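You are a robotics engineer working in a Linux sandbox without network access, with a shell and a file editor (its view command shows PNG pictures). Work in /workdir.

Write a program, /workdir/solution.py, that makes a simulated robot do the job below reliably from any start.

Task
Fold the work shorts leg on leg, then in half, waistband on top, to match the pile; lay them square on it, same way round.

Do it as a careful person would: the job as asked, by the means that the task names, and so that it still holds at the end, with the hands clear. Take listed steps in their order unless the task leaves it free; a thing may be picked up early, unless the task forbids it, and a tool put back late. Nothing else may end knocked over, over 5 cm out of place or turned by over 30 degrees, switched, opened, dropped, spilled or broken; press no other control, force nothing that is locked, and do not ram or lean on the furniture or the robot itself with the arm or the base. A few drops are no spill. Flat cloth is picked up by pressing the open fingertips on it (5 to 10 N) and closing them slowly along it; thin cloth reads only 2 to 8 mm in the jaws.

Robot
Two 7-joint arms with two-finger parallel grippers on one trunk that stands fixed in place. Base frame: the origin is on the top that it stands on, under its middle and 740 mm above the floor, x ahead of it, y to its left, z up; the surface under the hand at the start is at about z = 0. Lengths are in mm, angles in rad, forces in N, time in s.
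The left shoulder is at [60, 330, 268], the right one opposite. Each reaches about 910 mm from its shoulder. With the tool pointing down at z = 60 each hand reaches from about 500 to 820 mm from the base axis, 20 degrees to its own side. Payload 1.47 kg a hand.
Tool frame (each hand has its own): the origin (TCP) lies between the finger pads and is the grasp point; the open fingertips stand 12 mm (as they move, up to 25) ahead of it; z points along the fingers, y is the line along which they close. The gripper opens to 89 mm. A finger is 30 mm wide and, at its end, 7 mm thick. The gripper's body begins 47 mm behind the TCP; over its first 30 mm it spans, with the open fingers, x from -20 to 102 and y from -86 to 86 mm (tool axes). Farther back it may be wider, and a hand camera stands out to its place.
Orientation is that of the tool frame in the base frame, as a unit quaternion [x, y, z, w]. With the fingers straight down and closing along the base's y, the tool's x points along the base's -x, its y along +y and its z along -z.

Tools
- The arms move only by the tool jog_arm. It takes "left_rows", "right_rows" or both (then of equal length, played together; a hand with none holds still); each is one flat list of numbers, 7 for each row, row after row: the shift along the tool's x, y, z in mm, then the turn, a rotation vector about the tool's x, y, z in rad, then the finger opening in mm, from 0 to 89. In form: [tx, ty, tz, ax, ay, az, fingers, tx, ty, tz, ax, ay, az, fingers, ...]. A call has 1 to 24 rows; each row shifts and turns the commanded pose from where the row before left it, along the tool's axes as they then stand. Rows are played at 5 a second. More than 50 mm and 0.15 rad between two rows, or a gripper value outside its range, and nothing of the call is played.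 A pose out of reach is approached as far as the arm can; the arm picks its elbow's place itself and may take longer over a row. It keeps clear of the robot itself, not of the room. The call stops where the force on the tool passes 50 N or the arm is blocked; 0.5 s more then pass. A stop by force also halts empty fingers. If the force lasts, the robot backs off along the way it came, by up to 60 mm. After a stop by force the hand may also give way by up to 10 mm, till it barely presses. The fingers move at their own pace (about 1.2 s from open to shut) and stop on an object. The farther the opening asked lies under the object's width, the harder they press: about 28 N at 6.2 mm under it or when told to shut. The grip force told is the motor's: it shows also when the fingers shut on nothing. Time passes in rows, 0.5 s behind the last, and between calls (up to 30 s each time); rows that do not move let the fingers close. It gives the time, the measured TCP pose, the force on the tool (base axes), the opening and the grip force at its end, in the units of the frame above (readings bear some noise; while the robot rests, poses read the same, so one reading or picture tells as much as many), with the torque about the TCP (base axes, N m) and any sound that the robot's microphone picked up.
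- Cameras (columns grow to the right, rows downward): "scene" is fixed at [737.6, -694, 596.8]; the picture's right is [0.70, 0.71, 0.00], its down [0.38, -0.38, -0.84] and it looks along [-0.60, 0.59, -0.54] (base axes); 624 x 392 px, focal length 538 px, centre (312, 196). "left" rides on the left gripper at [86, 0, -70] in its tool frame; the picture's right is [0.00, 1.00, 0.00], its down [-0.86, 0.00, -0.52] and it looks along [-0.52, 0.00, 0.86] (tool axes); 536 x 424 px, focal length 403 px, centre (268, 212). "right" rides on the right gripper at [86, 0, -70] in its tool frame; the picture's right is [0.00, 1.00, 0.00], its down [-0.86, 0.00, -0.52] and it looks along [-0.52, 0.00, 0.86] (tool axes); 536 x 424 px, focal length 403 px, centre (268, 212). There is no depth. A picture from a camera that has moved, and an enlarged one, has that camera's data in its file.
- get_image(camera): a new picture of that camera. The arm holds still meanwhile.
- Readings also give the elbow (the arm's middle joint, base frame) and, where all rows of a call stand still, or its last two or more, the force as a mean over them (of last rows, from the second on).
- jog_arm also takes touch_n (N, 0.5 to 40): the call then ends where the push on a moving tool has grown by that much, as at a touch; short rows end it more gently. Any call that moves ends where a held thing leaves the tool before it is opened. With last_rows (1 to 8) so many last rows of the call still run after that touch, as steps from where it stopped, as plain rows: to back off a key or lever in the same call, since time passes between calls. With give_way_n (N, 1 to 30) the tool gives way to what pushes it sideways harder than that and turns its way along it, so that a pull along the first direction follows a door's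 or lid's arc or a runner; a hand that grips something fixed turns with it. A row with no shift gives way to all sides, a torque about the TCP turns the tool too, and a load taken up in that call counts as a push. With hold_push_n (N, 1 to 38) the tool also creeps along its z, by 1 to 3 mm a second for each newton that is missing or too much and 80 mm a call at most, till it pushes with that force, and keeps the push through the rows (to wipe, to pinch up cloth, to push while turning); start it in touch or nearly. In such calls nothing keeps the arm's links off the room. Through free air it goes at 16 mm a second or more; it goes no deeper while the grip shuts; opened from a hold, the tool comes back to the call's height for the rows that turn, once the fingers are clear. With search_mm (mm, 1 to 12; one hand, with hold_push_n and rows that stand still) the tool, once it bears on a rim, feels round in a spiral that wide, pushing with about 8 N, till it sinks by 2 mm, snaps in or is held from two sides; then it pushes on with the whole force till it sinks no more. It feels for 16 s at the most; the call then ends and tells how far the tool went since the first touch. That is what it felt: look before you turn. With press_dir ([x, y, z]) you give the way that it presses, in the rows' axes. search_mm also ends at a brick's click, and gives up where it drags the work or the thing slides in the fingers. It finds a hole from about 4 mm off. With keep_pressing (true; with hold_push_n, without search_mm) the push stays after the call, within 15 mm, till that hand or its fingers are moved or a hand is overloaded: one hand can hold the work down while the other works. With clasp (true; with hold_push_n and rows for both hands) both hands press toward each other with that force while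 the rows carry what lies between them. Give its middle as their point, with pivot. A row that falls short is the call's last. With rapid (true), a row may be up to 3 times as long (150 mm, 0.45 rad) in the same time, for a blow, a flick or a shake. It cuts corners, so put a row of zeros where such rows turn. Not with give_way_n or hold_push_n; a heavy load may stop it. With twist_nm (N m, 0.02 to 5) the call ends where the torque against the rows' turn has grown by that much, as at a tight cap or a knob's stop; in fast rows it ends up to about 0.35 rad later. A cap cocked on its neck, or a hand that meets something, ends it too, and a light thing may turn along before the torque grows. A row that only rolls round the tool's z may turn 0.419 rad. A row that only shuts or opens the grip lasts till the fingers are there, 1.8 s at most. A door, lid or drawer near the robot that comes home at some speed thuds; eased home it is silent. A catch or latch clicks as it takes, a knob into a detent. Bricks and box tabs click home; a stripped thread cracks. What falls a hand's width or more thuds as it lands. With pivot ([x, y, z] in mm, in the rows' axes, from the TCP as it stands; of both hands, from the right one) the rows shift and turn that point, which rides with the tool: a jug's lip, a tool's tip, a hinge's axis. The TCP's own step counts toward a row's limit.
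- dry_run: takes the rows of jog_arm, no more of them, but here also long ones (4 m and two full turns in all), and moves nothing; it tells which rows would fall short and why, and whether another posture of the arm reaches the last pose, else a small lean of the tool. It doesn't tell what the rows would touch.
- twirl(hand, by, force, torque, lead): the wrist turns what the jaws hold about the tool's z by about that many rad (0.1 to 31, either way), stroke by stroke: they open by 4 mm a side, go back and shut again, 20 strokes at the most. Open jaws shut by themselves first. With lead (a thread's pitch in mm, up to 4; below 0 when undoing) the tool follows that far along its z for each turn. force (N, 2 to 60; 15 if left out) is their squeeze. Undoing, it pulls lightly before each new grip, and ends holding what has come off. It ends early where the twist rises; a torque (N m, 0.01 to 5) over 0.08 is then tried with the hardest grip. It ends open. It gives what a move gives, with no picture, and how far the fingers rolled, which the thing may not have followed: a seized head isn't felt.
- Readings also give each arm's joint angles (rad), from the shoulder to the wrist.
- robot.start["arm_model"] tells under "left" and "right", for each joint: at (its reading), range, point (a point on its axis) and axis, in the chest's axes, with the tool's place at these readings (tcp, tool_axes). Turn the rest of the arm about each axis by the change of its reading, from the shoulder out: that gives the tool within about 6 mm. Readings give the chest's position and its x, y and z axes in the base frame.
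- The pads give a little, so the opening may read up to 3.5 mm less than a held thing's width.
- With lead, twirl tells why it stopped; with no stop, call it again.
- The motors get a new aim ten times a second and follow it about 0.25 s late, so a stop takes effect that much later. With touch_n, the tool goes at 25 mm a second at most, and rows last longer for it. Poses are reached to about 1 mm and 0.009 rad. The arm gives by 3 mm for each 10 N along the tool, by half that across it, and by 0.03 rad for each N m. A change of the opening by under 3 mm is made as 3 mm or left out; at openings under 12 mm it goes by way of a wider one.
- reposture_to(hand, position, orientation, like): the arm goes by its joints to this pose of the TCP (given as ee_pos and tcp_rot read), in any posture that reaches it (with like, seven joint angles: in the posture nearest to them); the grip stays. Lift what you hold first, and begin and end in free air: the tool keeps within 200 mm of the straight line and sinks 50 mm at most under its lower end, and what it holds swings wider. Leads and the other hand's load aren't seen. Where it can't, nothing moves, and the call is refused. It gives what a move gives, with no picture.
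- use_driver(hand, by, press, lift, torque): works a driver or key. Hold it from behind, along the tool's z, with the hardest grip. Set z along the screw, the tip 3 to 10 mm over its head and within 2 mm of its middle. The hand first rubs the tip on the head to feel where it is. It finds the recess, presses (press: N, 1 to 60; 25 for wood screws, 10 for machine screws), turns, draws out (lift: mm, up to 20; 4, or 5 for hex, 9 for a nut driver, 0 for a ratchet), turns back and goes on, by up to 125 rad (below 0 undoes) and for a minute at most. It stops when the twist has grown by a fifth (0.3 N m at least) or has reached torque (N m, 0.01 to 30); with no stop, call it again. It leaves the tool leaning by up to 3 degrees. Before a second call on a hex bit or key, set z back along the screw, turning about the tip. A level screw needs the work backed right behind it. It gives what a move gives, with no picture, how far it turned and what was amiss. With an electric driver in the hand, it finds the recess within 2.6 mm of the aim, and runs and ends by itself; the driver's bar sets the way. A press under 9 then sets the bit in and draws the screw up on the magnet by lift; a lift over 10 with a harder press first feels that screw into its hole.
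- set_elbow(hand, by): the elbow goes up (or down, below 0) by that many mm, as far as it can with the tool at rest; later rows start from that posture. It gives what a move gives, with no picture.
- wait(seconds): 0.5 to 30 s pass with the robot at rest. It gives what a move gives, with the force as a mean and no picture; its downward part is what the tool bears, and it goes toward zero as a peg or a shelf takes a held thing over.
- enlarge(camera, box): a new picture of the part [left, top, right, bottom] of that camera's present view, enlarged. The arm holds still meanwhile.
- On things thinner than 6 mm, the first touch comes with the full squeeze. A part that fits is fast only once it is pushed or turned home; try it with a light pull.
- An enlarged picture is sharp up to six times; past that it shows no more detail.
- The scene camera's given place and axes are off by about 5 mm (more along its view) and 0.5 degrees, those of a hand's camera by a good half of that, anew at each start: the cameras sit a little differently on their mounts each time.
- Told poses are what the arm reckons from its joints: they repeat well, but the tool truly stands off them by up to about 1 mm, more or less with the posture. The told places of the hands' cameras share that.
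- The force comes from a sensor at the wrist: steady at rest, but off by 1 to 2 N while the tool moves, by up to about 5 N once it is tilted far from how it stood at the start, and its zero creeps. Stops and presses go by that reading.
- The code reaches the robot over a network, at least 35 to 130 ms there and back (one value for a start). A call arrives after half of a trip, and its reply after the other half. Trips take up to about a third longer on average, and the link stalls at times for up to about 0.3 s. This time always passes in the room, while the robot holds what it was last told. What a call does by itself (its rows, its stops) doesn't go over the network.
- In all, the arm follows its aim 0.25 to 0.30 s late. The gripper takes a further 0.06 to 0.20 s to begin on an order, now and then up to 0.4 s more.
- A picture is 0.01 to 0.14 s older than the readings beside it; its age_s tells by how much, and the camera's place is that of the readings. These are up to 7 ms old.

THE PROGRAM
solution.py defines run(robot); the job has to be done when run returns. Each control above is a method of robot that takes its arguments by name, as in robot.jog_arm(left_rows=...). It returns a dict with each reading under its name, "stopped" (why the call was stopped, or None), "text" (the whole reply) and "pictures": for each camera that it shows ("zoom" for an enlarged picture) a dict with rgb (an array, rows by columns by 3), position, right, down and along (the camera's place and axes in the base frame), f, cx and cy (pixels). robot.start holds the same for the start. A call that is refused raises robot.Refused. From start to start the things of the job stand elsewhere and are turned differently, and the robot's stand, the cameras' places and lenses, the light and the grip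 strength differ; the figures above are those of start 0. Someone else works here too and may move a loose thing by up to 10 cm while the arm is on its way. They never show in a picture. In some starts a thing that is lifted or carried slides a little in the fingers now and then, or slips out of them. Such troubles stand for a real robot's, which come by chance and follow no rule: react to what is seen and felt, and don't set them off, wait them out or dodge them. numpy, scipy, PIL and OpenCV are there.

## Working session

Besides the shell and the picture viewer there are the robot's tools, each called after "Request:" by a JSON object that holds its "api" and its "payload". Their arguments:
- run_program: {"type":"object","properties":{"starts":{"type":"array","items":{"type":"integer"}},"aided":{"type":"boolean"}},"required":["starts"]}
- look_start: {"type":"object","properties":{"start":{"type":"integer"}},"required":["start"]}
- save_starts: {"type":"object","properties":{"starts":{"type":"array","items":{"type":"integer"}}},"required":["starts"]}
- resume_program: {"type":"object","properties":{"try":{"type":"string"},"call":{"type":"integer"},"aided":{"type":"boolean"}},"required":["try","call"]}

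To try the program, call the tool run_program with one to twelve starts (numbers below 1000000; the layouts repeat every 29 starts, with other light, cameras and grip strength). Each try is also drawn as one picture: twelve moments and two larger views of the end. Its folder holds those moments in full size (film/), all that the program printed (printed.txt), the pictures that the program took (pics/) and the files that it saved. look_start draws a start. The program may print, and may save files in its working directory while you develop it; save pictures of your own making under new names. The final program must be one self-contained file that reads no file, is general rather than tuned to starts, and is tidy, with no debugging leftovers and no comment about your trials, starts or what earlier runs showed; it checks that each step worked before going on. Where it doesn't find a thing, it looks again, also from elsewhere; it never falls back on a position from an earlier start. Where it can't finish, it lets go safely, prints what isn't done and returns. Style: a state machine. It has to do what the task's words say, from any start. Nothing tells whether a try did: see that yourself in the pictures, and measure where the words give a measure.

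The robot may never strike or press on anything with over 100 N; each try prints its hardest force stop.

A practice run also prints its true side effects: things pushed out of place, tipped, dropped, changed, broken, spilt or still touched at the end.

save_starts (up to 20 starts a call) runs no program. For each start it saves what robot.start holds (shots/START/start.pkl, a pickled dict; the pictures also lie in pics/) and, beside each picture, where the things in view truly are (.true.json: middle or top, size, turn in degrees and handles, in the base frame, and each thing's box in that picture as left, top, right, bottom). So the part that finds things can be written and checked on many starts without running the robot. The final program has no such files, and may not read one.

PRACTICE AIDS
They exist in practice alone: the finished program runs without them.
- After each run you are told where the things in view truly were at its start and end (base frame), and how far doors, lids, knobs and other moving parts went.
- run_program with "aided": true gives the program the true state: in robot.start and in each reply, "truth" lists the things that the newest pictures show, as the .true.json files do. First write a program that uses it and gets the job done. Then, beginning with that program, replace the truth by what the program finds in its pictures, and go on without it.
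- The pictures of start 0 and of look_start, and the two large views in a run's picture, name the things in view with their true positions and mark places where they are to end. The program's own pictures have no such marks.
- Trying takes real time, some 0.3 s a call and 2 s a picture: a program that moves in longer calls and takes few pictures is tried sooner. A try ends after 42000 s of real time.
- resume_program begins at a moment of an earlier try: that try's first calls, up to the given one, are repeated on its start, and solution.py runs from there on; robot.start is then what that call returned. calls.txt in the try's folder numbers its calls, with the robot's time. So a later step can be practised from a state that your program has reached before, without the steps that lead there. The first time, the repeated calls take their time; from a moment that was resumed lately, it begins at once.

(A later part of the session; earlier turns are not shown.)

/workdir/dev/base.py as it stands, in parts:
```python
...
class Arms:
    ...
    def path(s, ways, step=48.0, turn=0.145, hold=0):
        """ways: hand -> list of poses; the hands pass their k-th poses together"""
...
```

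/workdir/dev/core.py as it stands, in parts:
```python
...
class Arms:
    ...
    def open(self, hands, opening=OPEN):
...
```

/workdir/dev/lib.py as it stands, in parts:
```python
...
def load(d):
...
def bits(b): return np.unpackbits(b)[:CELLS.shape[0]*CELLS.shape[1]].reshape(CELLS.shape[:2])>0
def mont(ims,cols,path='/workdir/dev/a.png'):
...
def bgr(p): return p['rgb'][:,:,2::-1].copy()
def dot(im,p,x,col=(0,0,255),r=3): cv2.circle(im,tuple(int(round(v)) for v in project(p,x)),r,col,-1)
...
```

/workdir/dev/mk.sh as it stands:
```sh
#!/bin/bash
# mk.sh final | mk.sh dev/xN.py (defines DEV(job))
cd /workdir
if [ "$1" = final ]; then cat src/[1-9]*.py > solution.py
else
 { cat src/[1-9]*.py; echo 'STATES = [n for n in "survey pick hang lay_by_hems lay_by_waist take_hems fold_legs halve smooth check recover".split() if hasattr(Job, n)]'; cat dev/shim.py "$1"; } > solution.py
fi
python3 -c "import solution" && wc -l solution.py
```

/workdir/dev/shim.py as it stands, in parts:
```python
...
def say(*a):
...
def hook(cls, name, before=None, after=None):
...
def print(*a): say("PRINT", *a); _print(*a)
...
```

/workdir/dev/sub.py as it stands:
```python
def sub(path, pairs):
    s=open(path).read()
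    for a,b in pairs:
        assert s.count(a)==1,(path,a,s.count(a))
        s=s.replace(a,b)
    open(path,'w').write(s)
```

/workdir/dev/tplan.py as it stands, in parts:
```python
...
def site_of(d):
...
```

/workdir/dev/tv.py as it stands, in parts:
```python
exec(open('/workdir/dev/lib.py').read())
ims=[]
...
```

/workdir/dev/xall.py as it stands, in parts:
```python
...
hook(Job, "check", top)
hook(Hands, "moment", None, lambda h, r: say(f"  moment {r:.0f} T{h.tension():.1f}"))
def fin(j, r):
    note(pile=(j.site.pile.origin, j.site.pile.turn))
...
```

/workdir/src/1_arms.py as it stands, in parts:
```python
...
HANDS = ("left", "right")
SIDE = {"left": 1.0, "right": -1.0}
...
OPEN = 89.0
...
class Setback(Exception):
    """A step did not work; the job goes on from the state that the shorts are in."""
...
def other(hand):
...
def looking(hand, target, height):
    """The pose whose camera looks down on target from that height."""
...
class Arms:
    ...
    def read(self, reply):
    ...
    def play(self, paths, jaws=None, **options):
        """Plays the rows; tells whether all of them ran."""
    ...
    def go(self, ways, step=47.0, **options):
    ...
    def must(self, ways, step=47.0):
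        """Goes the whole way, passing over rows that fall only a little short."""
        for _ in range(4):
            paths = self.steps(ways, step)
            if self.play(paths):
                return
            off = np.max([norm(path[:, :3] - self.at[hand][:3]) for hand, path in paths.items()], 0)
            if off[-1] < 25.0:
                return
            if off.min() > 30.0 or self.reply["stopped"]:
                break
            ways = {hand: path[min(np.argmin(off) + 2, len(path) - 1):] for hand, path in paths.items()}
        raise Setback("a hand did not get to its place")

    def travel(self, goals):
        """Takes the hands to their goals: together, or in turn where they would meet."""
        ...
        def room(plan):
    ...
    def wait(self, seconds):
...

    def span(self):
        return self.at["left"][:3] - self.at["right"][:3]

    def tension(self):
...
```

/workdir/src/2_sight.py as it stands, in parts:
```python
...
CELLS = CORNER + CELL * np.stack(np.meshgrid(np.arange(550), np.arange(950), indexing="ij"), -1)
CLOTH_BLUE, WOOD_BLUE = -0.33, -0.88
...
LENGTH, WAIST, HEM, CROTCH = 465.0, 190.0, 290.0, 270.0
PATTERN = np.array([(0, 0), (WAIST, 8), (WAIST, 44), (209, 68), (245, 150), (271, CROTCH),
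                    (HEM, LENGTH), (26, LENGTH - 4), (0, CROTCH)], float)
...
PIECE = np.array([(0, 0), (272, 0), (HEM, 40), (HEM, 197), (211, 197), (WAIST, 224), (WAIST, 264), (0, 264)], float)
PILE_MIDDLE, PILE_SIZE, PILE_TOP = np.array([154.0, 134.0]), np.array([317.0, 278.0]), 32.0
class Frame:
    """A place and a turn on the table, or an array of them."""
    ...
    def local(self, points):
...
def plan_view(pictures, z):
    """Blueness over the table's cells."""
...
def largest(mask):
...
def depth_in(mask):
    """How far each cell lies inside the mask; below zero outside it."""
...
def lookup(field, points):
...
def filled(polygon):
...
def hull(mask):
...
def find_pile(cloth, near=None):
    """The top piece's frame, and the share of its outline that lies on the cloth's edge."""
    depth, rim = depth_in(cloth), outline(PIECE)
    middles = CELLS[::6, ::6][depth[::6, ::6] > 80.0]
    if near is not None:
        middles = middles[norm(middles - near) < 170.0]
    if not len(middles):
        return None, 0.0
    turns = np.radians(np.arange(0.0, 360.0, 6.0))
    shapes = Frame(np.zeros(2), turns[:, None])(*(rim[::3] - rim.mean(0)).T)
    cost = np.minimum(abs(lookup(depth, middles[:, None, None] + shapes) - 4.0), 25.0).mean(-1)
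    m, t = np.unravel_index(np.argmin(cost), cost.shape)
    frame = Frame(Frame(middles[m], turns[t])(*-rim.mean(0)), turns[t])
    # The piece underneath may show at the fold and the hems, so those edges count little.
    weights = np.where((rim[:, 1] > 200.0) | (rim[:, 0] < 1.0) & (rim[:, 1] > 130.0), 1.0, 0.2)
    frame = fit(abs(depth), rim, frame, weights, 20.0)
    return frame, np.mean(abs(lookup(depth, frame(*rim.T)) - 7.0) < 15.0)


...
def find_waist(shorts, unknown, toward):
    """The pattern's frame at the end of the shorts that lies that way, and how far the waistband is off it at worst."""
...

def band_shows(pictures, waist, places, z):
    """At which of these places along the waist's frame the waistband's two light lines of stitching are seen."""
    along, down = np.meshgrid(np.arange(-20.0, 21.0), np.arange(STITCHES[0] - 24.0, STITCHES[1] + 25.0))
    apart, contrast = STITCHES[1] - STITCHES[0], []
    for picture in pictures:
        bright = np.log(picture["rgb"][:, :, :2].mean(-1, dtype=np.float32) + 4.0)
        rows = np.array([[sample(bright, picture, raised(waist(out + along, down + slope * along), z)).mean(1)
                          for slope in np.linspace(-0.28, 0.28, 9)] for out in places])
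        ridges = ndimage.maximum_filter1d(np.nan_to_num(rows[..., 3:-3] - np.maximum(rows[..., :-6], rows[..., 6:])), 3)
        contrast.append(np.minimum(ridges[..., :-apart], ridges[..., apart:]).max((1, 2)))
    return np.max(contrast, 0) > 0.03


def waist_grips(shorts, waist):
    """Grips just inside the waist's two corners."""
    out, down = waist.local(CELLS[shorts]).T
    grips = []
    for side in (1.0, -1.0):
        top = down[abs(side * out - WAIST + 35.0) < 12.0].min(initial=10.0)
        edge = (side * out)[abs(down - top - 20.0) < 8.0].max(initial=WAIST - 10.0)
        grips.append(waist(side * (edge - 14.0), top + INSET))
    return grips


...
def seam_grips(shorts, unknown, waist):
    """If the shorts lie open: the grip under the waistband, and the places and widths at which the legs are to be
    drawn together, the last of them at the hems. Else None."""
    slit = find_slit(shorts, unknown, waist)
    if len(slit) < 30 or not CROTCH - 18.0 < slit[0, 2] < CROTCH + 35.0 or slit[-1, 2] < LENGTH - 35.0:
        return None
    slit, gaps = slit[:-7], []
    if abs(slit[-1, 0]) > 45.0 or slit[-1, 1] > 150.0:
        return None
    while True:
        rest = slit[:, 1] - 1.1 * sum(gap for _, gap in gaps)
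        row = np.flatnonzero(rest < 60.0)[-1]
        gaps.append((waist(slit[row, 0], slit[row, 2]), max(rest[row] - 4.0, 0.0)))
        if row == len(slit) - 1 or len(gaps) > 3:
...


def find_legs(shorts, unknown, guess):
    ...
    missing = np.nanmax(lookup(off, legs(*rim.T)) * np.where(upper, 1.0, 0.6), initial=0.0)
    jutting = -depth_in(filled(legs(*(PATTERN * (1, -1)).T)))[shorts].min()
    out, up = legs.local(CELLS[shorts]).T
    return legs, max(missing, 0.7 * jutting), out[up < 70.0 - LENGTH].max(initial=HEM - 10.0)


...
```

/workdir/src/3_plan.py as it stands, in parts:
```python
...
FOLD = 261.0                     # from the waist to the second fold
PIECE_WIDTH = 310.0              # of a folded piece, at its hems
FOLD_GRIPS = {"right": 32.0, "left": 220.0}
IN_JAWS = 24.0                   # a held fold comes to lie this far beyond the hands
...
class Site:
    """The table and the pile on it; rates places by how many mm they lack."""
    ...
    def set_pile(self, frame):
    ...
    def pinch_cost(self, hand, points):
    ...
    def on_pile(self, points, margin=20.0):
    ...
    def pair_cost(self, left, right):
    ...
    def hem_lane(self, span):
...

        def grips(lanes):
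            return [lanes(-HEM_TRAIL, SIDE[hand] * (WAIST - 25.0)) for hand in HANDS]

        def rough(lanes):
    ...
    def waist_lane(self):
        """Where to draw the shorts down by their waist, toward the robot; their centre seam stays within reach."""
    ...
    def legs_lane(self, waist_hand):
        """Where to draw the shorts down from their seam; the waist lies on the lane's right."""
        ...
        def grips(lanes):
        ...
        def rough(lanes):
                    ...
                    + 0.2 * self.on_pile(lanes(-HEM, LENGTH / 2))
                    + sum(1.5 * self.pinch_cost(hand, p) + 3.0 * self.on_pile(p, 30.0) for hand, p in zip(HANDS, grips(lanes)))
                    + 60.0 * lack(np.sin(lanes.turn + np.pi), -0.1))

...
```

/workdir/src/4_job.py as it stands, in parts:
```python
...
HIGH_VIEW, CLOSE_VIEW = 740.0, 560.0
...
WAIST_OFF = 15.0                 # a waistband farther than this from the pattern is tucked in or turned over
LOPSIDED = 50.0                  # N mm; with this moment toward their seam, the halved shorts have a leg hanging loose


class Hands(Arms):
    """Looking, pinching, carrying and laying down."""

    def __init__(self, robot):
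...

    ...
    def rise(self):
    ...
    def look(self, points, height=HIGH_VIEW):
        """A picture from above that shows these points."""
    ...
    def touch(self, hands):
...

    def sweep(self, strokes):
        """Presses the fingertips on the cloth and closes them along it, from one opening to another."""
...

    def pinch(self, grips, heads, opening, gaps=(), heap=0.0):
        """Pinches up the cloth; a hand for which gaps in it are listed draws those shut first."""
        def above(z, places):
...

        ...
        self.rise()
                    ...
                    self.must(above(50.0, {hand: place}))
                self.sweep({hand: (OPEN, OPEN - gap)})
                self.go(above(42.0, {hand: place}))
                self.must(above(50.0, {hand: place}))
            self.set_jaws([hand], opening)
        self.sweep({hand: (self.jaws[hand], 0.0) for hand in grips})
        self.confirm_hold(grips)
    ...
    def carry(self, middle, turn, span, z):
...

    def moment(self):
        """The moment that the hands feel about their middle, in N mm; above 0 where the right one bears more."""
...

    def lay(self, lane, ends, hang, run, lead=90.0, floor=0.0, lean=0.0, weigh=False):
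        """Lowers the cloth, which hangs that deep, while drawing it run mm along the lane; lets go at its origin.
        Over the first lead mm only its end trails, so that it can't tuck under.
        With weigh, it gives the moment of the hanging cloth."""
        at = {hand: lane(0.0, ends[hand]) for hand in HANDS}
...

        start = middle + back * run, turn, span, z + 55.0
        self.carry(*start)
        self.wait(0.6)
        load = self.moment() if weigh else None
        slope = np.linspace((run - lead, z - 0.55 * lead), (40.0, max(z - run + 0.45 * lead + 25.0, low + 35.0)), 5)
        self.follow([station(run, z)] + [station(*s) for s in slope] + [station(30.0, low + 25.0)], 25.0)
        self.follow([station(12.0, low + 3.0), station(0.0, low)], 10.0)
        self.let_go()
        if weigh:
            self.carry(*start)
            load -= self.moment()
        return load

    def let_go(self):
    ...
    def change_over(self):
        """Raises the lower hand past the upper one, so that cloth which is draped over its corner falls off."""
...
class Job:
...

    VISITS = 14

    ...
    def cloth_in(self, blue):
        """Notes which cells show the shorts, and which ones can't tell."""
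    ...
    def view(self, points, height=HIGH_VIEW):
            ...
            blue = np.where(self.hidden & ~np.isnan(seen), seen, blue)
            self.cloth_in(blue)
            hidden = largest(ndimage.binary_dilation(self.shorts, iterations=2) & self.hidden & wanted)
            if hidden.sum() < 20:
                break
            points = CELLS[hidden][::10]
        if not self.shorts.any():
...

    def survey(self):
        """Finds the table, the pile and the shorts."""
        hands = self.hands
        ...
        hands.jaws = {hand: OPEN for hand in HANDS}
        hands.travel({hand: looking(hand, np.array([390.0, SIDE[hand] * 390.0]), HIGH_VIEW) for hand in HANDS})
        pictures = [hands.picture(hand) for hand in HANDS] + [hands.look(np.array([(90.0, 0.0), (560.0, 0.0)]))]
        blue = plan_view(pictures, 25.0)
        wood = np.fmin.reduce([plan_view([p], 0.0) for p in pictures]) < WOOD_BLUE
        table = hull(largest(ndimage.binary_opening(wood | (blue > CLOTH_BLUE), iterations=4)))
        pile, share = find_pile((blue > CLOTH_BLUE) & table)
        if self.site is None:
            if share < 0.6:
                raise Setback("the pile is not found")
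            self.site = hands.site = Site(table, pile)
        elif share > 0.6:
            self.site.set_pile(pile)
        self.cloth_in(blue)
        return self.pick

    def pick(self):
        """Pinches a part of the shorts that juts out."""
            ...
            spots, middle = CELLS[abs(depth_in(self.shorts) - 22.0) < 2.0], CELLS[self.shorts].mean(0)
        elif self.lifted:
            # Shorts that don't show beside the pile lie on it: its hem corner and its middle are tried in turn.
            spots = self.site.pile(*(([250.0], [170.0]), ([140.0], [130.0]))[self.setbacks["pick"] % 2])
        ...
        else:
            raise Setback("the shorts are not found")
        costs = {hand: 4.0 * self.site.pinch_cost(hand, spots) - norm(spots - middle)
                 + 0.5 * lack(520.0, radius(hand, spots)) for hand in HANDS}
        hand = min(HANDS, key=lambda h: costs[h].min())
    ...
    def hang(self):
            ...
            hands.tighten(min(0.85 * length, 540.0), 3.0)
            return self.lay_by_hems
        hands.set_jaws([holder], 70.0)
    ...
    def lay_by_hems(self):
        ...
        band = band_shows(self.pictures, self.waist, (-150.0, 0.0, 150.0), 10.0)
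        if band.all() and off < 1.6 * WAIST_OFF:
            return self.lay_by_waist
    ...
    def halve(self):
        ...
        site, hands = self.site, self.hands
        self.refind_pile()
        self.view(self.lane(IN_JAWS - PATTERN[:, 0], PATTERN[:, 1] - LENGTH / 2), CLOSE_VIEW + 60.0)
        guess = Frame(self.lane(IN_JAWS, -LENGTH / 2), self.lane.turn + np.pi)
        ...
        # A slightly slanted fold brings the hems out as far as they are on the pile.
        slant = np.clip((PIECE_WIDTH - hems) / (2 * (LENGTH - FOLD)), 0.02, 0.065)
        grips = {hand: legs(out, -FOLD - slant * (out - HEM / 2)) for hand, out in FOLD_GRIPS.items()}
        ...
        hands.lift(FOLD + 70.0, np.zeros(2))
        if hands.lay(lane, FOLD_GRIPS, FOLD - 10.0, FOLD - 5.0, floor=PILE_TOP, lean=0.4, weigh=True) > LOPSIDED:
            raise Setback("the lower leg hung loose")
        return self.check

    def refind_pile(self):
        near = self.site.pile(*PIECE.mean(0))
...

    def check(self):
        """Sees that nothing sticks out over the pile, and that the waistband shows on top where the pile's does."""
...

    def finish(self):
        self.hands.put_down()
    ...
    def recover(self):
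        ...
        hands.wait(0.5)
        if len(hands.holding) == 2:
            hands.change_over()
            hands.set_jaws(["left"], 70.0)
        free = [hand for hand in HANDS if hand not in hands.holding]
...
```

View /workdir/dev/a.png

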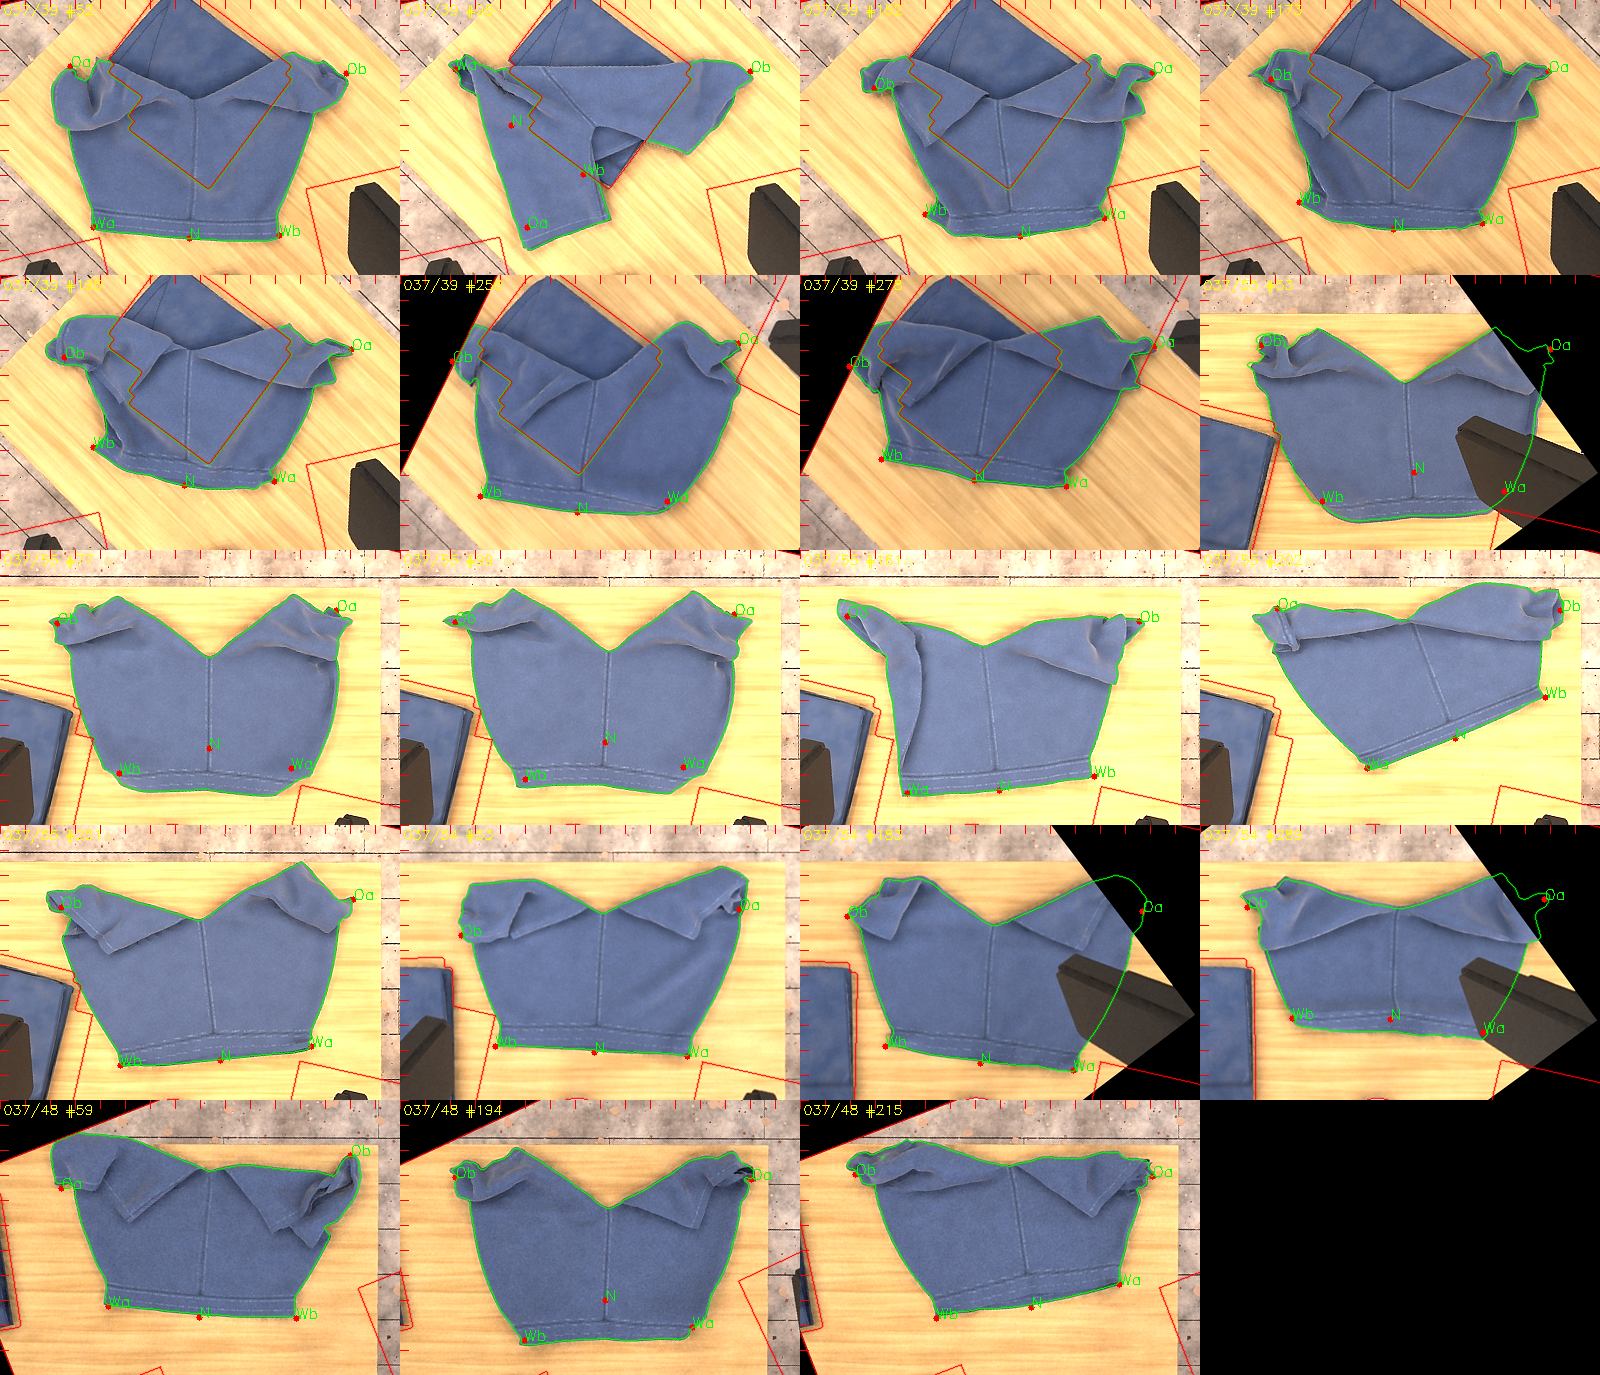

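```bash
cd /workdir && cat > dev/t1.py <<'E'
exec(open('/workdir/dev/lib.py').read())
s=open('/workdir/src/2_sight.py').read(); exec(s[s.index('def band_shows'):s.index('def waist_grips')].replace('np.max(contrast, 0) > 0.03','np.max(contrast,0)'))
for d in sorted(glob.glob('/workdir/runs/037*'))+sorted(glob.glob('/workdir/runs/028*')):
    d=d.split('/')[-1]; L=load(d); o=[]
    for k,it in enumerate(L):
        n=it.get('notes',{})
        if it['tag']=='lay_by_hems' and 'shorts' in n:
            j=k
            while L[j-1]['tag']=='lay_by_hems': j-=1
            w,off=find_waist(bits(n['shorts']),bits(n['unknown']),n['lane'][1]+np.pi)
            if off<40: o.append(f"{off:.0f}:"+'/'.join(f"{v*100:.0f}" for v in band_shows([i['pic'] for i in L[j:k+1]],w,(-150,0,150),10.)))
        if it['tag']=='check':
            pile=Frame(*n['pile']); o.append('CHECK '+'/'.join(f"{v*100:.0f}" for v in band_shows([it['pic']],Frame(pile(0.,PIECE[-1,1]),pile.turn+np.pi),(-40.,-95.,-150.),50.)))
    print(d,*o)
E
python3 dev/t1.py; python3 dev/tv.py lay_by_waist 037_start{54,55}; python3 - <<'E'
exec(open('/workdir/dev/lib.py').read())
a=cv2.imread('/workdir/dev/a.png'); L=load('037_start54')
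b=[i for i in L if 'legs' in i.get('notes',{})][0]; G=Frame(*b['notes']['legs']); im=bgr(b['pic']); dot(im,b['pic'],[350,-108,10]); dot(im,b['pic'],[451,-267,10])
s=[i for i in L if i['tag']=='survey' and i['call']>220]
mont([a,np.hstack([im,bgr(s[1]['pic']),bgr(s[2]['pic'])])],1)
E
```

```text
037_start36 7:11/11/10 CHECK 12/12/12
037_start39 10:12/11/13 21:9/6/0 35:-0/8/6 37:-1/6/3 19:6/6/-1 19:6/6/8 CHECK 7/8/2
037_start42 6:12/14/12 CHECK 2/5/7
037_start43 16:11/9/11 CHECK 10/9/10
037_start48 6:10/13/12 26:6/5/3 12:7/7/5
037_start51 7:5/5/5 CHECK 8/7/6
037_start53 6:11/11/10 CHECK 11/12/7
037_start54 3:5/5/5 7:4/5/3 8:4/5/1
037_start55 28:4/7/1 16:3/7/0 15:7/7/0 6:13/14/12 6:9/11/1 5:8/9/5 CHECK 5/5/3
037_start57 9:9/10/11 CHECK 10/10/4
037_start58 6:9/8/10 CHECK 12/10/5
037_start61 6:13/10/9 CHECK 11/11/5
028_start29 16:1/1/0 30:0/1/-0 8:9/9/9 CHECK 7/2/3
028_start31 11:3/4/3 CHECK 4/6/4
028_start33 8:10/13/10 CHECK 11/7/6
028_start35 8:10/9/9 CHECK 12/10/9
028_start37 7:9/10/10 CHECK 9/6/8
028_start41 8:8/8/5 CHECK 3/6/5
```

View /workdir/dev/a.png

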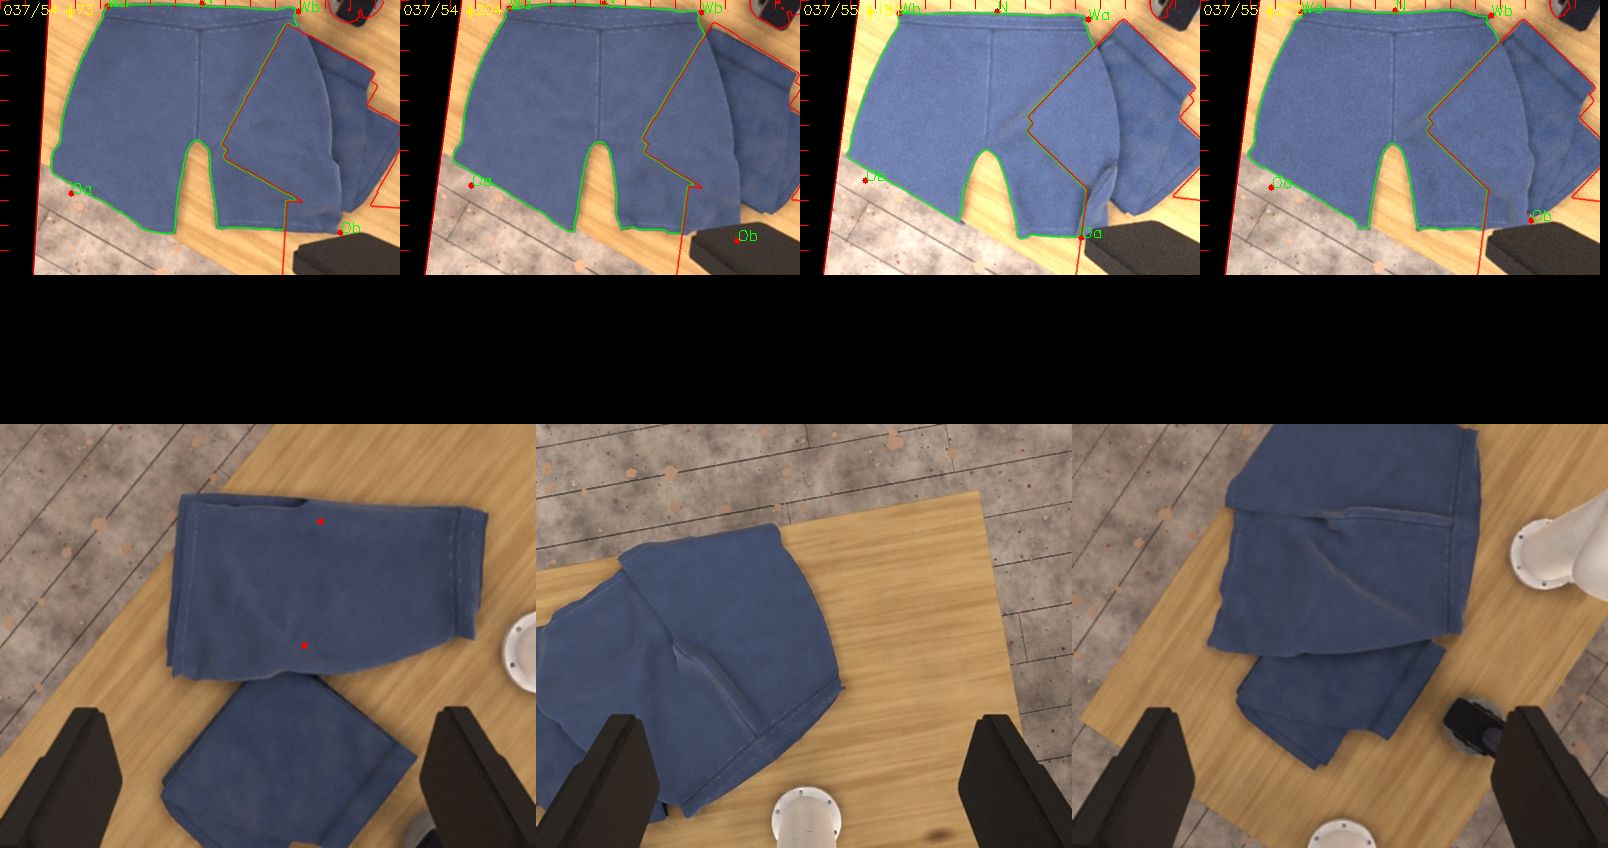

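```bash
cd /workdir && for s in 54 61 58 55; do sed -n '/^HALVE/,/shut/p' runs/037_start$s/say.txt | grep "shut\|stop"; done; grep -h "stop" runs/037*/say.txt | sed 's/ [0-9]* stopped/ /; s/; the comm.*//' | sort | uniq -c; python3 - <<'E'
exec(open('/workdir/dev/lib.py').read())
for d,g in (('037_start54',(350,-108)),('037_start61',(345,-115)),('037_start58',(306,246)),('037_start55',(343,238))):
    L=load(d); b=[i for i in L if 'legs' in i.get('notes',{})][0]; P=Frame(*b['notes']['pile']); G=Frame(*b['notes']['legs'])
    F=Frame(g,G.turn); print(d,np.round(P.local(np.array(g,float))), np.round(P.local(F([15,15,-15,-15],[44,-44,44,-44]))).tolist())
E
```

```text
  shut #110 t249 l351,-109,31 w1.9 F7 r452,-267,30 w12.1 F7
  shut #111 t264 l346,-116,30 w10.0 F7 r445,-274,30 w11.2 F8
  shut #109 t252 l308,245,30 w10.3 F7 r488,196,31 w9.2 F7
  shut #311 t748 l345,237,32 w8.2 F8 r514,160,31 w11.9 F7
     10  ! stop fold_legs  in row 1 (left hand): the held thing left the tool
     18  ! stop fold_legs  in row 1 (right hand): the held thing left the tool
      1  ! stop fold_legs  in row 7 (left hand): the held thing left the tool
      1  ! stop lay_by_waist  in row 1 (right hand): the held thing left the tool
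037_start54 [-32.  32.] [[-45.0, 77.0], [5.0, 5.0], [-70.0, 60.0], [-20.0, -12.0]]
037_start61 [-48. 109.] [[-46.0, 156.0], [-21.0, 71.0], [-75.0, 147.0], [-50.0, 63.0]]
037_start58 [360.  60.] [[320.0, 83.0], [407.0, 66.0], [314.0, 54.0], [401.0, 37.0]]
037_start55 [356.  90.] [[315.0, 112.0], [402.0, 99.0], [310.0, 82.0], [397.0, 69.0]]
```

```bash
cd /workdir && cp -r src src_037 && python3 - <<'E'
exec(open('dev/sub.py').read())
s=open('src/4_job.py').read()
def part(a,b): return s[s.index(a):s.index(b)]
sub('src/4_job.py',[
(part('LOPSIDED = ','\n\nclass Hands'),'BOTH_LEGS = 5.4                  # jaws that read less on the second fold hold only one leg\n'),
(part('    def moment(self','    def lay(self'),''),
(part('    def sweep(self','    def pinch(self'),'''    def sweep(self, openings):
        """Presses the fingertips on the cloth and closes them along it, to these openings."""
        self.touch(openings)
        for _ in range(3):
            jaws = {hand: [self.jaws[hand]] * 4 + [*np.linspace(self.jaws[hand], max(end, 14.0), 8)[1:], end, end]
                    for hand, end in openings.items()}
            if self.play({hand: [self.at[hand]] * len(jaws[hand]) for hand in openings}, jaws=jaws, hold_push_n=7.0):
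                break
            self.jaws.update({hand: np.clip(self.reply[hand + "_width"], 14.0, OPEN) for hand in openings})
        self.jaws.update(openings)

'''),
('''                self.sweep({hand: (OPEN, OPEN - gap)})
                self.go(above(42.0, {hand: place}))
''','''                self.sweep({hand: OPEN - gap})
'''),
('self.sweep({hand: (self.jaws[hand], 0.0) for hand in grips})','self.sweep(dict.fromkeys(grips, 0.0))'),
('lean=0.0, weigh=False):','lean=0.0, least=0.0):'),
('With weigh, it gives the moment of the hanging cloth.','The jaws have to read that least thickness till the end.'),
('''        start = middle + back * run, turn, span, z + 55.0
        self.carry(*start)
        self.wait(0.6)
        load = self.moment() if weigh else None
''','''        self.carry(middle + back * run, turn, span, z + 55.0)
        self.wait(0.6)
        self.confirm_layers(least)
'''),
('''        self.let_go()
        if weigh:
            self.carry(*start)
            load -= self.moment()
        return load
''','''        self.confirm_layers(least)
        self.let_go()
'''),
('''        if hands.lay(lane, FOLD_GRIPS, FOLD - 10.0, FOLD - 5.0, floor=PILE_TOP, lean=0.4, weigh=True) > LOPSIDED:
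            raise Setback("the lower leg hung loose")
''','''        hands.lay(lane, FOLD_GRIPS, FOLD - 10.0, FOLD - 5.0, floor=PILE_TOP, lean=0.4, least=BOTH_LEGS)
'''),
('VISITS = 14','VISITS = 24'),
('if band.all() and off < 1.6 * WAIST_OFF:','if band.sum() > 1 and off < (1.6 if band.all() else 0.7) * WAIST_OFF:'),
('0.02, 0.065)','0.02, 0.07)'),
(part('    def check(self','    def finish(self'),'''    def fault(self):
        """What is wrong with the shorts on the pile, if anything."""
        pile = self.site.pile
        pictures = [self.hands.look(pile(*PIECE.T), CLOSE_VIEW)]
        cloth = ndimage.binary_opening(plan_view(pictures, PILE_TOP + 15.0) > CLOTH_BLUE, iterations=2)
        cells = pile.local(CELLS[largest(cloth & (self.site.off_pile < 60.0))])
        if (abs(cells - PILE_MIDDLE) - PILE_SIZE / 2).max(initial=0.0) > 15.0:
            return "the shorts stick out over the pile"
        band, places = Frame(pile(*PIECE[-1]), pile.turn + np.pi), np.linspace(-30.0, -160.0, 5)
        if band_shows(pictures, band, places, PILE_TOP + 18.0).sum() < 3:
            pictures.append(self.hands.look(band(places, 20.0), CLOSE_VIEW - 130.0))
        if band_shows(pictures, band, places, PILE_TOP + 18.0).sum() < 2:
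            return "the waistband doesn't show on top"
        return None

    def check(self):
        """Takes the shorts off the pile again unless they lie square on it, with their waistband where the pile's is."""
        fault = self.fault()
        if not fault:
            return self.finish
        print("check: " + fault)
        self.shorts[:] = False
        return self.pick

'''),
('''        if len(hands.holding) == 2:
            hands.change_over()''','''        if len(hands.holding) == 2:
            hands.rise()
            hands.change_over()'''),
])
sub('src/1_arms.py',[('''            if off[-1] < 25.0:
                return
            if off.min() > 30.0 or self.reply["stopped"]:
                break
            ways = {hand: path[min(np.argmin(off) + 2, len(path) - 1):] for hand, path in paths.items()}
''','''            onward = np.argmin(off)
            # Cloth that only lay against the fingers also stops a call as it leaves them.
            if "left the tool" not in (self.reply["stopped"] or ""):
                if off[-1] < 25.0:
                    return
                if off.min() > 30.0 or self.reply["stopped"]:
                    break
                onward = min(onward + 2, len(off) - 1)
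            ways = {hand: path[onward:] for hand, path in paths.items()}
''')])
sub('src/2_sight.py',[('''    jutting = -depth_in(filled(legs(*(PATTERN * (1, -1)).T)))[shorts].min()
''','''    room = np.vstack([PATTERN[:-2], (0.0, LENGTH)]) * (1, -1)
    jutting = -depth_in(filled(legs(*room.T)))[shorts].min()
''')])
sub('src/3_plan.py',[('PIECE_WIDTH = 310.0','PIECE_WIDTH = 313.0'),
('''        def grips(lanes):
            return [lanes(IN_JAWS - FOLD_GRIPS[hand], FOLD - LENGTH / 2) for hand in HANDS]
''','''        def grips(lanes, finger=0.0):
            return [lanes(IN_JAWS - FOLD_GRIPS[hand], FOLD - LENGTH / 2 + finger) for hand in HANDS]
'''),
('''                    + sum(1.5 * self.pinch_cost(hand, p) + 3.0 * self.on_pile(p, 30.0) for hand, p in zip(HANDS, grips(lanes)))
''','''                    + sum(1.5 * self.pinch_cost(hand, p) for hand, p in zip(HANDS, grips(lanes)))
                    + sum(3.0 * self.on_pile(p, 32.0) for finger in (-44.0, 44.0) for p in grips(lanes, finger))
''')])
sub('dev/xall.py',[('hook(Hands, "moment", None, lambda h, r: say(f"  moment {r:.0f} T{h.tension():.1f}"))\n','')])
E
cat dev/tplan.py; cat dev/x3.py; cat dev/reh.sh
```

```text
exec(open('/workdir/dev/lib.py').read())
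def px(p): return tuple(int(v) for v in ((1000-p[1])/4,(1000-p[0])/4))
def site_of(d):
    n=[i['notes'] for i in load(d) if 'table' in i.get('notes',{})][0]
    return Site(bits(n['table']),Frame(*n['pile']))
C=[]
_ch=Site.choose
def ch(s,*a):
    r=_ch(s,*a); C.append(r[1]); return r
Site.choose=ch
if __name__=='__main__':
  ims=[]
  for d in sys.argv[1:]:
    S=site_of(d)
    im=np.full(CELLS.shape[:2]+(3,),60,np.uint8); im[S.table>0]=(120,170,200); im[S.off_pile<0]=(120,60,30)
    im=cv2.resize(im[::-1,::-1],None,fx=.5,fy=.5,interpolation=cv2.INTER_AREA)
    def poly(P,col): cv2.polylines(im,[np.array([px(p) for p in P])],True,col,1)
    for h in HANDS: cv2.circle(im,px(SHOULDER[h]),16,(255,255,255),-1)
    cv2.circle(im,px((0,0)),12,(0,0,0),-1); cv2.circle(im,px(S.hanging_spot()),4,(255,0,255),-1)
    o=[]
    L=S.hem_lane(540); poly([L(0,-270),L(0,270),L(-HEM_RUN,188),L(-HEM_RUN,-188)],(0,0,255)); o.append(C[-1])
    L=S.waist_lane(); c=C[-1]; poly(L(INSET-PATTERN[:,1],PATTERN[:,0]),(0,160,0)); poly(L(INSET-PATTERN[:,1],-PATTERN[:,0]),(0,160,0)); o.append(c); cv2.circle(im,px(L(-38,0)),4,(0,160,0),-1); print(d,L.origin,round(np.degrees(L.turn)))
    R=[(S.legs_lane(h),col) for h,col in (('left',(0,255,255)),('right',(255,255,0)))]; o+=[r[0][1] for r in R]; (L,c),col=min(R,key=lambda r:r[0][1]); poly(L(-PATTERN[:,0],PATTERN[:,1]-LENGTH/2),col)
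    for g in FOLD_GRIPS.values(): cv2.circle(im,px(L(15-g,FOLD-LENGTH/2)),4,col,-1)
    im=im[45:255,60:430].copy(); text(im,f"{d[9:]}: "+" ".join(str(int(c)) for c in o)); ims.append(im)
  mont(ims,4)
# air rehearsal of all lays, 75 mm higher than in earnest
def DEV(job):
    job.survey(); h, site, R = job.hands, job.site, job.robot
    site.floor = lambda p: 60.0 + 0 * norm(np.asarray(p)[..., :2])
    Hands.touch = lambda self, s: None
    _play = Hands.play
    Hands.play = lambda self, p, jaws=None, hold_push_n=0, **k: _play(self, p, jaws, **k)
    Hands.sweep = lambda self, s: None
    Hands.confirm_hold = lambda self, s: None
    Hands.tighten = lambda self, *a: None
    Hands.let_go = lambda self: self.rise()
    def tr(name, f):
        R.tag = name
        try: f()
        except (Setback, R.Refused) as e: say("FAIL", name, e); h.rise()
    L = site.hem_lane(540.0)
    def hems():
        h.travel({s: carrying(s, raised(site.hanging_spot() + (20.0, SIDE[s] * 270), 540.0), SIDE[s] * QUARTER) for s in HANDS})
        h.lay(L, {s: SIDE[s] * 270 for s in HANDS}, LENGTH - 28.0, HEM_RUN, lead=180.0)
    tr("hems", hems)
    W = site.waist_lane()
    def waist():
        h.take(job.share_out(L(-270, 176), L(-270, -176)), W, {s: -SIDE[s] * WAIST for s in HANDS}, WAIST_RUN, CORNER_PINCH)
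        h.lift(480.0, 0.7 * (L(-100, 0) - h.middle()))
        h.lay(W, {s: -SIDE[s] * 180 for s in HANDS}, LENGTH - INSET, WAIST_RUN)
    tr("waist", waist)
    global seam_grips, find_legs
    seam_grips = lambda *a: (W(-30, 0), [(W(-400, 0), 0.0)])
    tr("legs", job.fold_legs)
    find_legs = lambda a, b, g: (g, 0, 290)
    job.view = lambda *a: None; job.refind_pile = lambda: None
    tr("halve", job.halve)
    tr("smooth", job.smooth)
    tr("finish", job.finish)
for d in runs/$1_*; do echo "== ${d#runs/}: $(grep -E "^  (lay|pinch)" $d/say.txt | sed -E 's/ (Oa|Ob|Wa|Wb|N):[0-9]+//g; s/^ +//; s/pinch/p/' | tr '\n' ';')";  grep -E "^( ! (short|stop)|FAIL|Trace|.*Error)" $d/say.txt | sed -E 's/row [0-9]+ \(//; s/the arm (would )?//' | cut -c1-200; done
```

```bash
cd /workdir && sed -i '/tr("smooth"/d' dev/x3.py && python3 - <<'E'
exec(open('dev/sub.py').read())
s=open('src/4_job.py').read()
def part(a,b): return s[s.index(a):s.index(b)]
sub('src/4_job.py',[
(part('        wood = np.fmin','        self.cloth_in(blue)\n        return self.pick'),'''        if self.site is None:
            wood = np.fmin.reduce([plan_view([p], 0.0) for p in pictures]) < WOOD_BLUE
            table = hull(largest(ndimage.binary_opening(wood | (blue > CLOTH_BLUE), iterations=4)))
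            pile = find_pile((blue > CLOTH_BLUE) & table)
            if pile is None:
                raise Setback("the pile is not found")
            self.site = hands.site = Site(table, pile)
        else:
            self.follow_pile(blue)
'''),
(part('    def refind_pile(self','    def fault(self'),''),
('''    def survey(self):
''','''    def follow_pile(self, blue):
        """Notes where the pile is now, unless the shorts hide it."""
        site = self.site
        site.set_pile(find_pile((blue > CLOTH_BLUE) & (site.table > -40.0), site.pile(*PILE_MIDDLE)) or site.pile)

    def survey(self):
'''),
('        self.refind_pile()\n','        self.follow_pile(plan_view([hands.look(site.pile(*PIECE.T), CLOSE_VIEW)], PILE_TOP - 4.0))\n'),
('''        hands.travel({hand: looking(hand, np.array([390.0, SIDE[hand] * 390.0]), HIGH_VIEW) for hand in HANDS})
''','''        ahead, aside = ((390.0, 390.0), (480.0, 300.0), (320.0, 480.0))[self.setbacks["survey"] % 3]
        hands.travel({hand: looking(hand, np.array([ahead, SIDE[hand] * aside]), HIGH_VIEW) for hand in HANDS})
'''),
('"""Finds the table, the pile and the shorts."""','"""Finds the table, the pile and the shorts; after a miss it looks from other places."""'),
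('''        self.cloth_in(blue)
        return self.pick
''','''        self.cloth_in(blue)
        if not self.shorts.any() and not self.lifted:
            raise Setback("the shorts are not found")
        return self.pick
'''),
('''        elif self.lifted:
''','''        else:
'''),
('''        else:
            raise Setback("the shorts are not found")
        costs''','''        costs'''),
])
sub('src/2_sight.py',[('''"""The top piece's frame, and the share of its outline that lies on the cloth's edge."""''','''"""The top piece's frame; None unless most of its outline lies on the cloth's edge."""'''),
('        return None, 0.0\n','        return None\n'),
('    return frame, np.mean(abs(lookup(depth, frame(*rim.T)) - 7.0) < 15.0)\n','    return frame if np.mean(abs(lookup(depth, frame(*rim.T)) - 7.0) < 15.0) > 0.6 else None\n')])
sub('src/1_arms.py',[('''    def span(self):''','''    def confirm_layers(self, least):
        if min(self.reply[hand + "_width"] for hand in HANDS) < least:
            raise Setback("a layer of the cloth is not in the jaws")

    def span(self):''')])
E
python3 dev/tplan.py 037_start{54,55,58,61,48,42,36,39} 028_start37 026_start{38,44} 025_start30
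```

```text
037_start54 [ 200. -240.] 210
037_start55 [ 220. -280.] 210
037_start58 [ 200. -240.] 210
037_start61 [ 200. -240.] 210
037_start48 [200.  20.] 150
037_start42 [180.  60.] 160
037_start36 [200. 220.] 150
037_start39 [200. 200.] 160
028_start37 [160.  40.] 150
026_start38 [ 200. -240.] 210
026_start44 [ 200. -240.] 210
025_start30 [140.  40.] 160
```

View /workdir/dev/a.png

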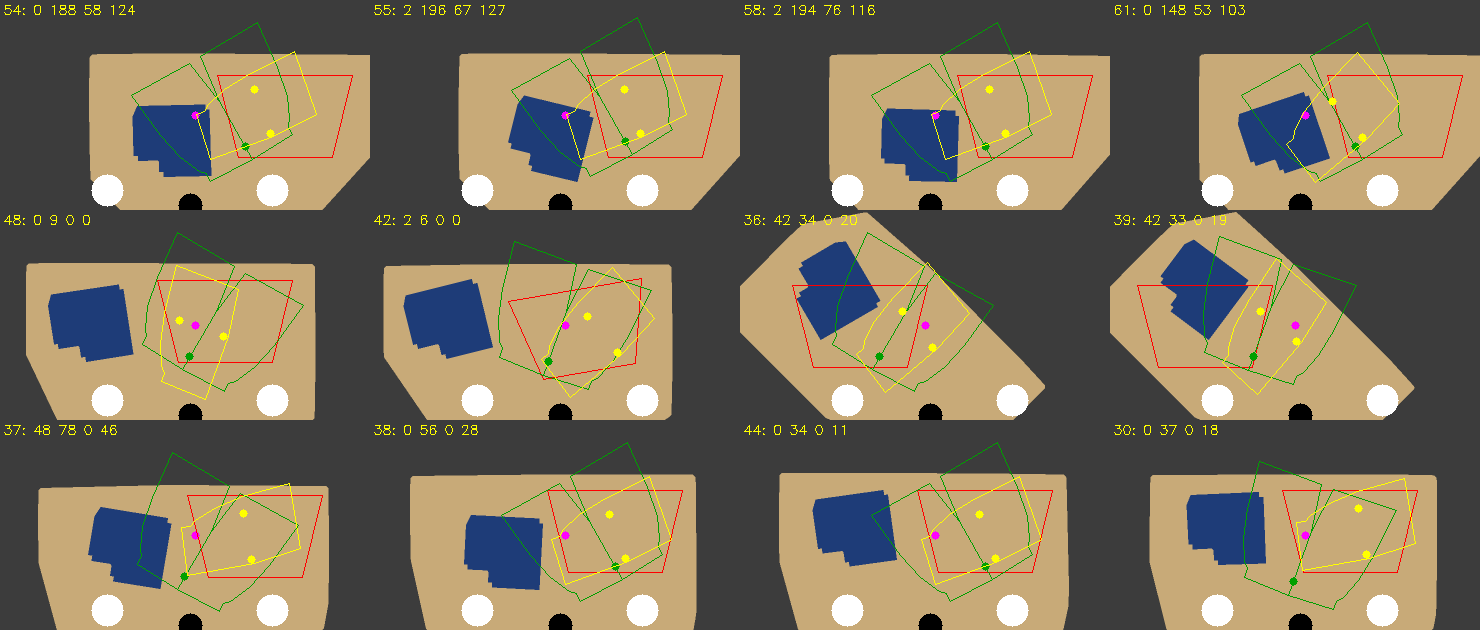

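```bash
cd /workdir && cat > dev/t2.py <<'E'
__name__='x'; exec(open('/workdir/dev/tplan.py').read())
for d in sys.argv[1:]:
    S=site_of(d); W=S.waist_lane(); waist,hems=W(-35,0),W(-400,0); o=[]
    for hand in HANDS:
        g={hand:waist,other(hand):hems}; L,c=S.legs_lane(hand)
        f=[lookup(S.off_pile,L(IN_JAWS-FOLD_GRIPS['left'],FOLD-LENGTH/2+k)) for k in (-44,44)]
        o.append(f"{hand[0]} {c:.0f}+{1.5*S.pair_cost(g['left'],g['right']):.0f} {L.origin} {np.degrees(L.turn):.0f} fingers {np.round(f)}")
    print(d,*o,sep=' | ')
E
python3 dev/t2.py 037_start{54,55,58,61} 026_start38
```

```text
037_start54 | l 58+316 [ 260. -300.] 200 fingers [151. 240.] | r 124+5 [ 440. -300.] 310 fingers [79. 24.]
037_start55 | l 68+302 [ 260. -300.] 200 fingers [116. 200.] | r 127+5 [520. 160.] 340 fingers [ 25. 113.]
037_start58 | l 77+316 [ 260. -280.] 200 fingers [114. 198.] | r 117+5 [500. 180.] 340 fingers [ 41. 124.]
037_start61 | l 54+316 [ 240. -240.] 220 fingers [ 43. 125.] | r 103+5 [ 440. -300.] 310 fingers [73. 41.]
026_start38 | l 0+316 [ 240. -240.] 200 fingers [228. 317.] | r 28+5 [ 440. -180.] 320 fingers [139.  69.]
```

```bash
cd /workdir && python3 - <<'E'
exec(open('dev/sub.py').read())
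sub('src/2_sight.py',[('if abs(slit[-1, 0]) > 45.0 or slit[-1, 1] > 150.0:','if abs(slit[-1, 0]) > 45.0 or slit[0, 1] > 55.0 or slit[-1, 1] > 150.0:')])
sub('dev/x3.py',[('job.refind_pile = lambda: None','job.follow_pile = lambda b: None')])
E
dev/mk.sh final; python3 -m pyflakes solution.py 2>&1 | head; awk 'length>125{print FILENAME": "FNR": "length}' src/*.py; python3 - <<'E'
import ast,re,collections
s=open('/workdir/solution.py').read(); t=ast.parse(s)
names=[n.name for n in ast.walk(t) if isinstance(n,(ast.FunctionDef,ast.ClassDef))]+[x.id for n in t.body if isinstance(n,ast.Assign) for x in ast.walk(n.targets[0]) if isinstance(x,ast.Name)]
print([n for n in set(names) if len(re.findall(r'\b'+n+r'\b',s))<2])
E
sed -n '/^class Job/,$p' src/4_job.py | sed -n '48,105p'
```

```text
1260 solution.py
python3.13: No module named pyflakes
src/1_arms.py: 116: 131
src/3_plan.py: 93: 128
src/4_job.py: 148: 127
['__call__']
            if hidden.sum() < 20:
                break
            points = CELLS[hidden][::10]
        if not self.shorts.any():
            raise Setback("the shorts are not where they were laid")

    def follow_pile(self, blue):
        """Notes where the pile is now, unless the shorts hide it."""
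        site = self.site
        site.set_pile(find_pile((blue > CLOTH_BLUE) & (site.table > -40.0), site.pile(*PILE_MIDDLE)) or site.pile)

    def survey(self):
        """Finds the table, the pile and the shorts; after a miss it looks from other places."""
        hands = self.hands
        hands.rise()
        hands.jaws = {hand: OPEN for hand in HANDS}
        ahead, aside = ((390.0, 390.0), (480.0, 300.0), (320.0, 480.0))[self.setbacks["survey"] % 3]
        hands.travel({hand: looking(hand, np.array([ahead, SIDE[hand] * aside]), HIGH_VIEW) for hand in HANDS})
        pictures = [hands.picture(hand) for hand in HANDS] + [hands.look(np.array([(90.0, 0.0), (560.0, 0.0)]))]
        blue = plan_view(pictures, 25.0)
        if self.site is None:
            wood = np.fmin.reduce([plan_view([p], 0.0) for p in pictures]) < WOOD_BLUE
            table = hull(largest(ndimage.binary_opening(wood | (blue > CLOTH_BLUE), iterations=4)))
            pile = find_pile((blue > CLOTH_BLUE) & table)
            if pile is None:
                raise Setback("the pile is not found")
            self.site = hands.site = Site(table, pile)
        else:
            self.follow_pile(blue)
        self.cloth_in(blue)
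        if not self.shorts.any() and not self.lifted:
            raise Setback("the shorts are not found")
        return self.pick

    def pick(self):
        """Pinches a part of the shorts that juts out."""
        if self.shorts.any():
            spots, middle = CELLS[abs(depth_in(self.shorts) - 22.0) < 2.0], CELLS[self.shorts].mean(0)
        else:
            # Shorts that don't show beside the pile lie on it: its hem corner and its middle are tried in turn.
            spots = self.site.pile(*(([250.0], [170.0]), ([140.0], [130.0]))[self.setbacks["pick"] % 2])
            middle = self.site.pile.origin
        costs = {hand: 4.0 * self.site.pinch_cost(hand, spots) - norm(spots - middle)
                 + 0.5 * lack(520.0, radius(hand, spots)) for hand in HANDS}
        hand = min(HANDS, key=lambda h: costs[h].min())
        spot = spots[np.argmin(costs[hand])]
        out = bearing(hand, spot)
        head = out + wrap(angle_of(spot - middle) + QUARTER - out, np.pi)
        self.hands.pinch({hand: spot}, {hand: head}, CORNER_PINCH, heap=45.0)
        self.grabs, self.spreads, self.lifted = 0, 0, True
        return self.hang

    def hang(self):
        """Takes the lowest corner of the hanging shorts; in the end each hand has one."""
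        hands = self.hands
        holder, = hands.holding
        corner = hands.find_low_corner(holder, (0.0, -0.3, 0.2)[self.setbacks["hang"] % 3])
        length = norm(hands.at[holder][:3] - corner)
```

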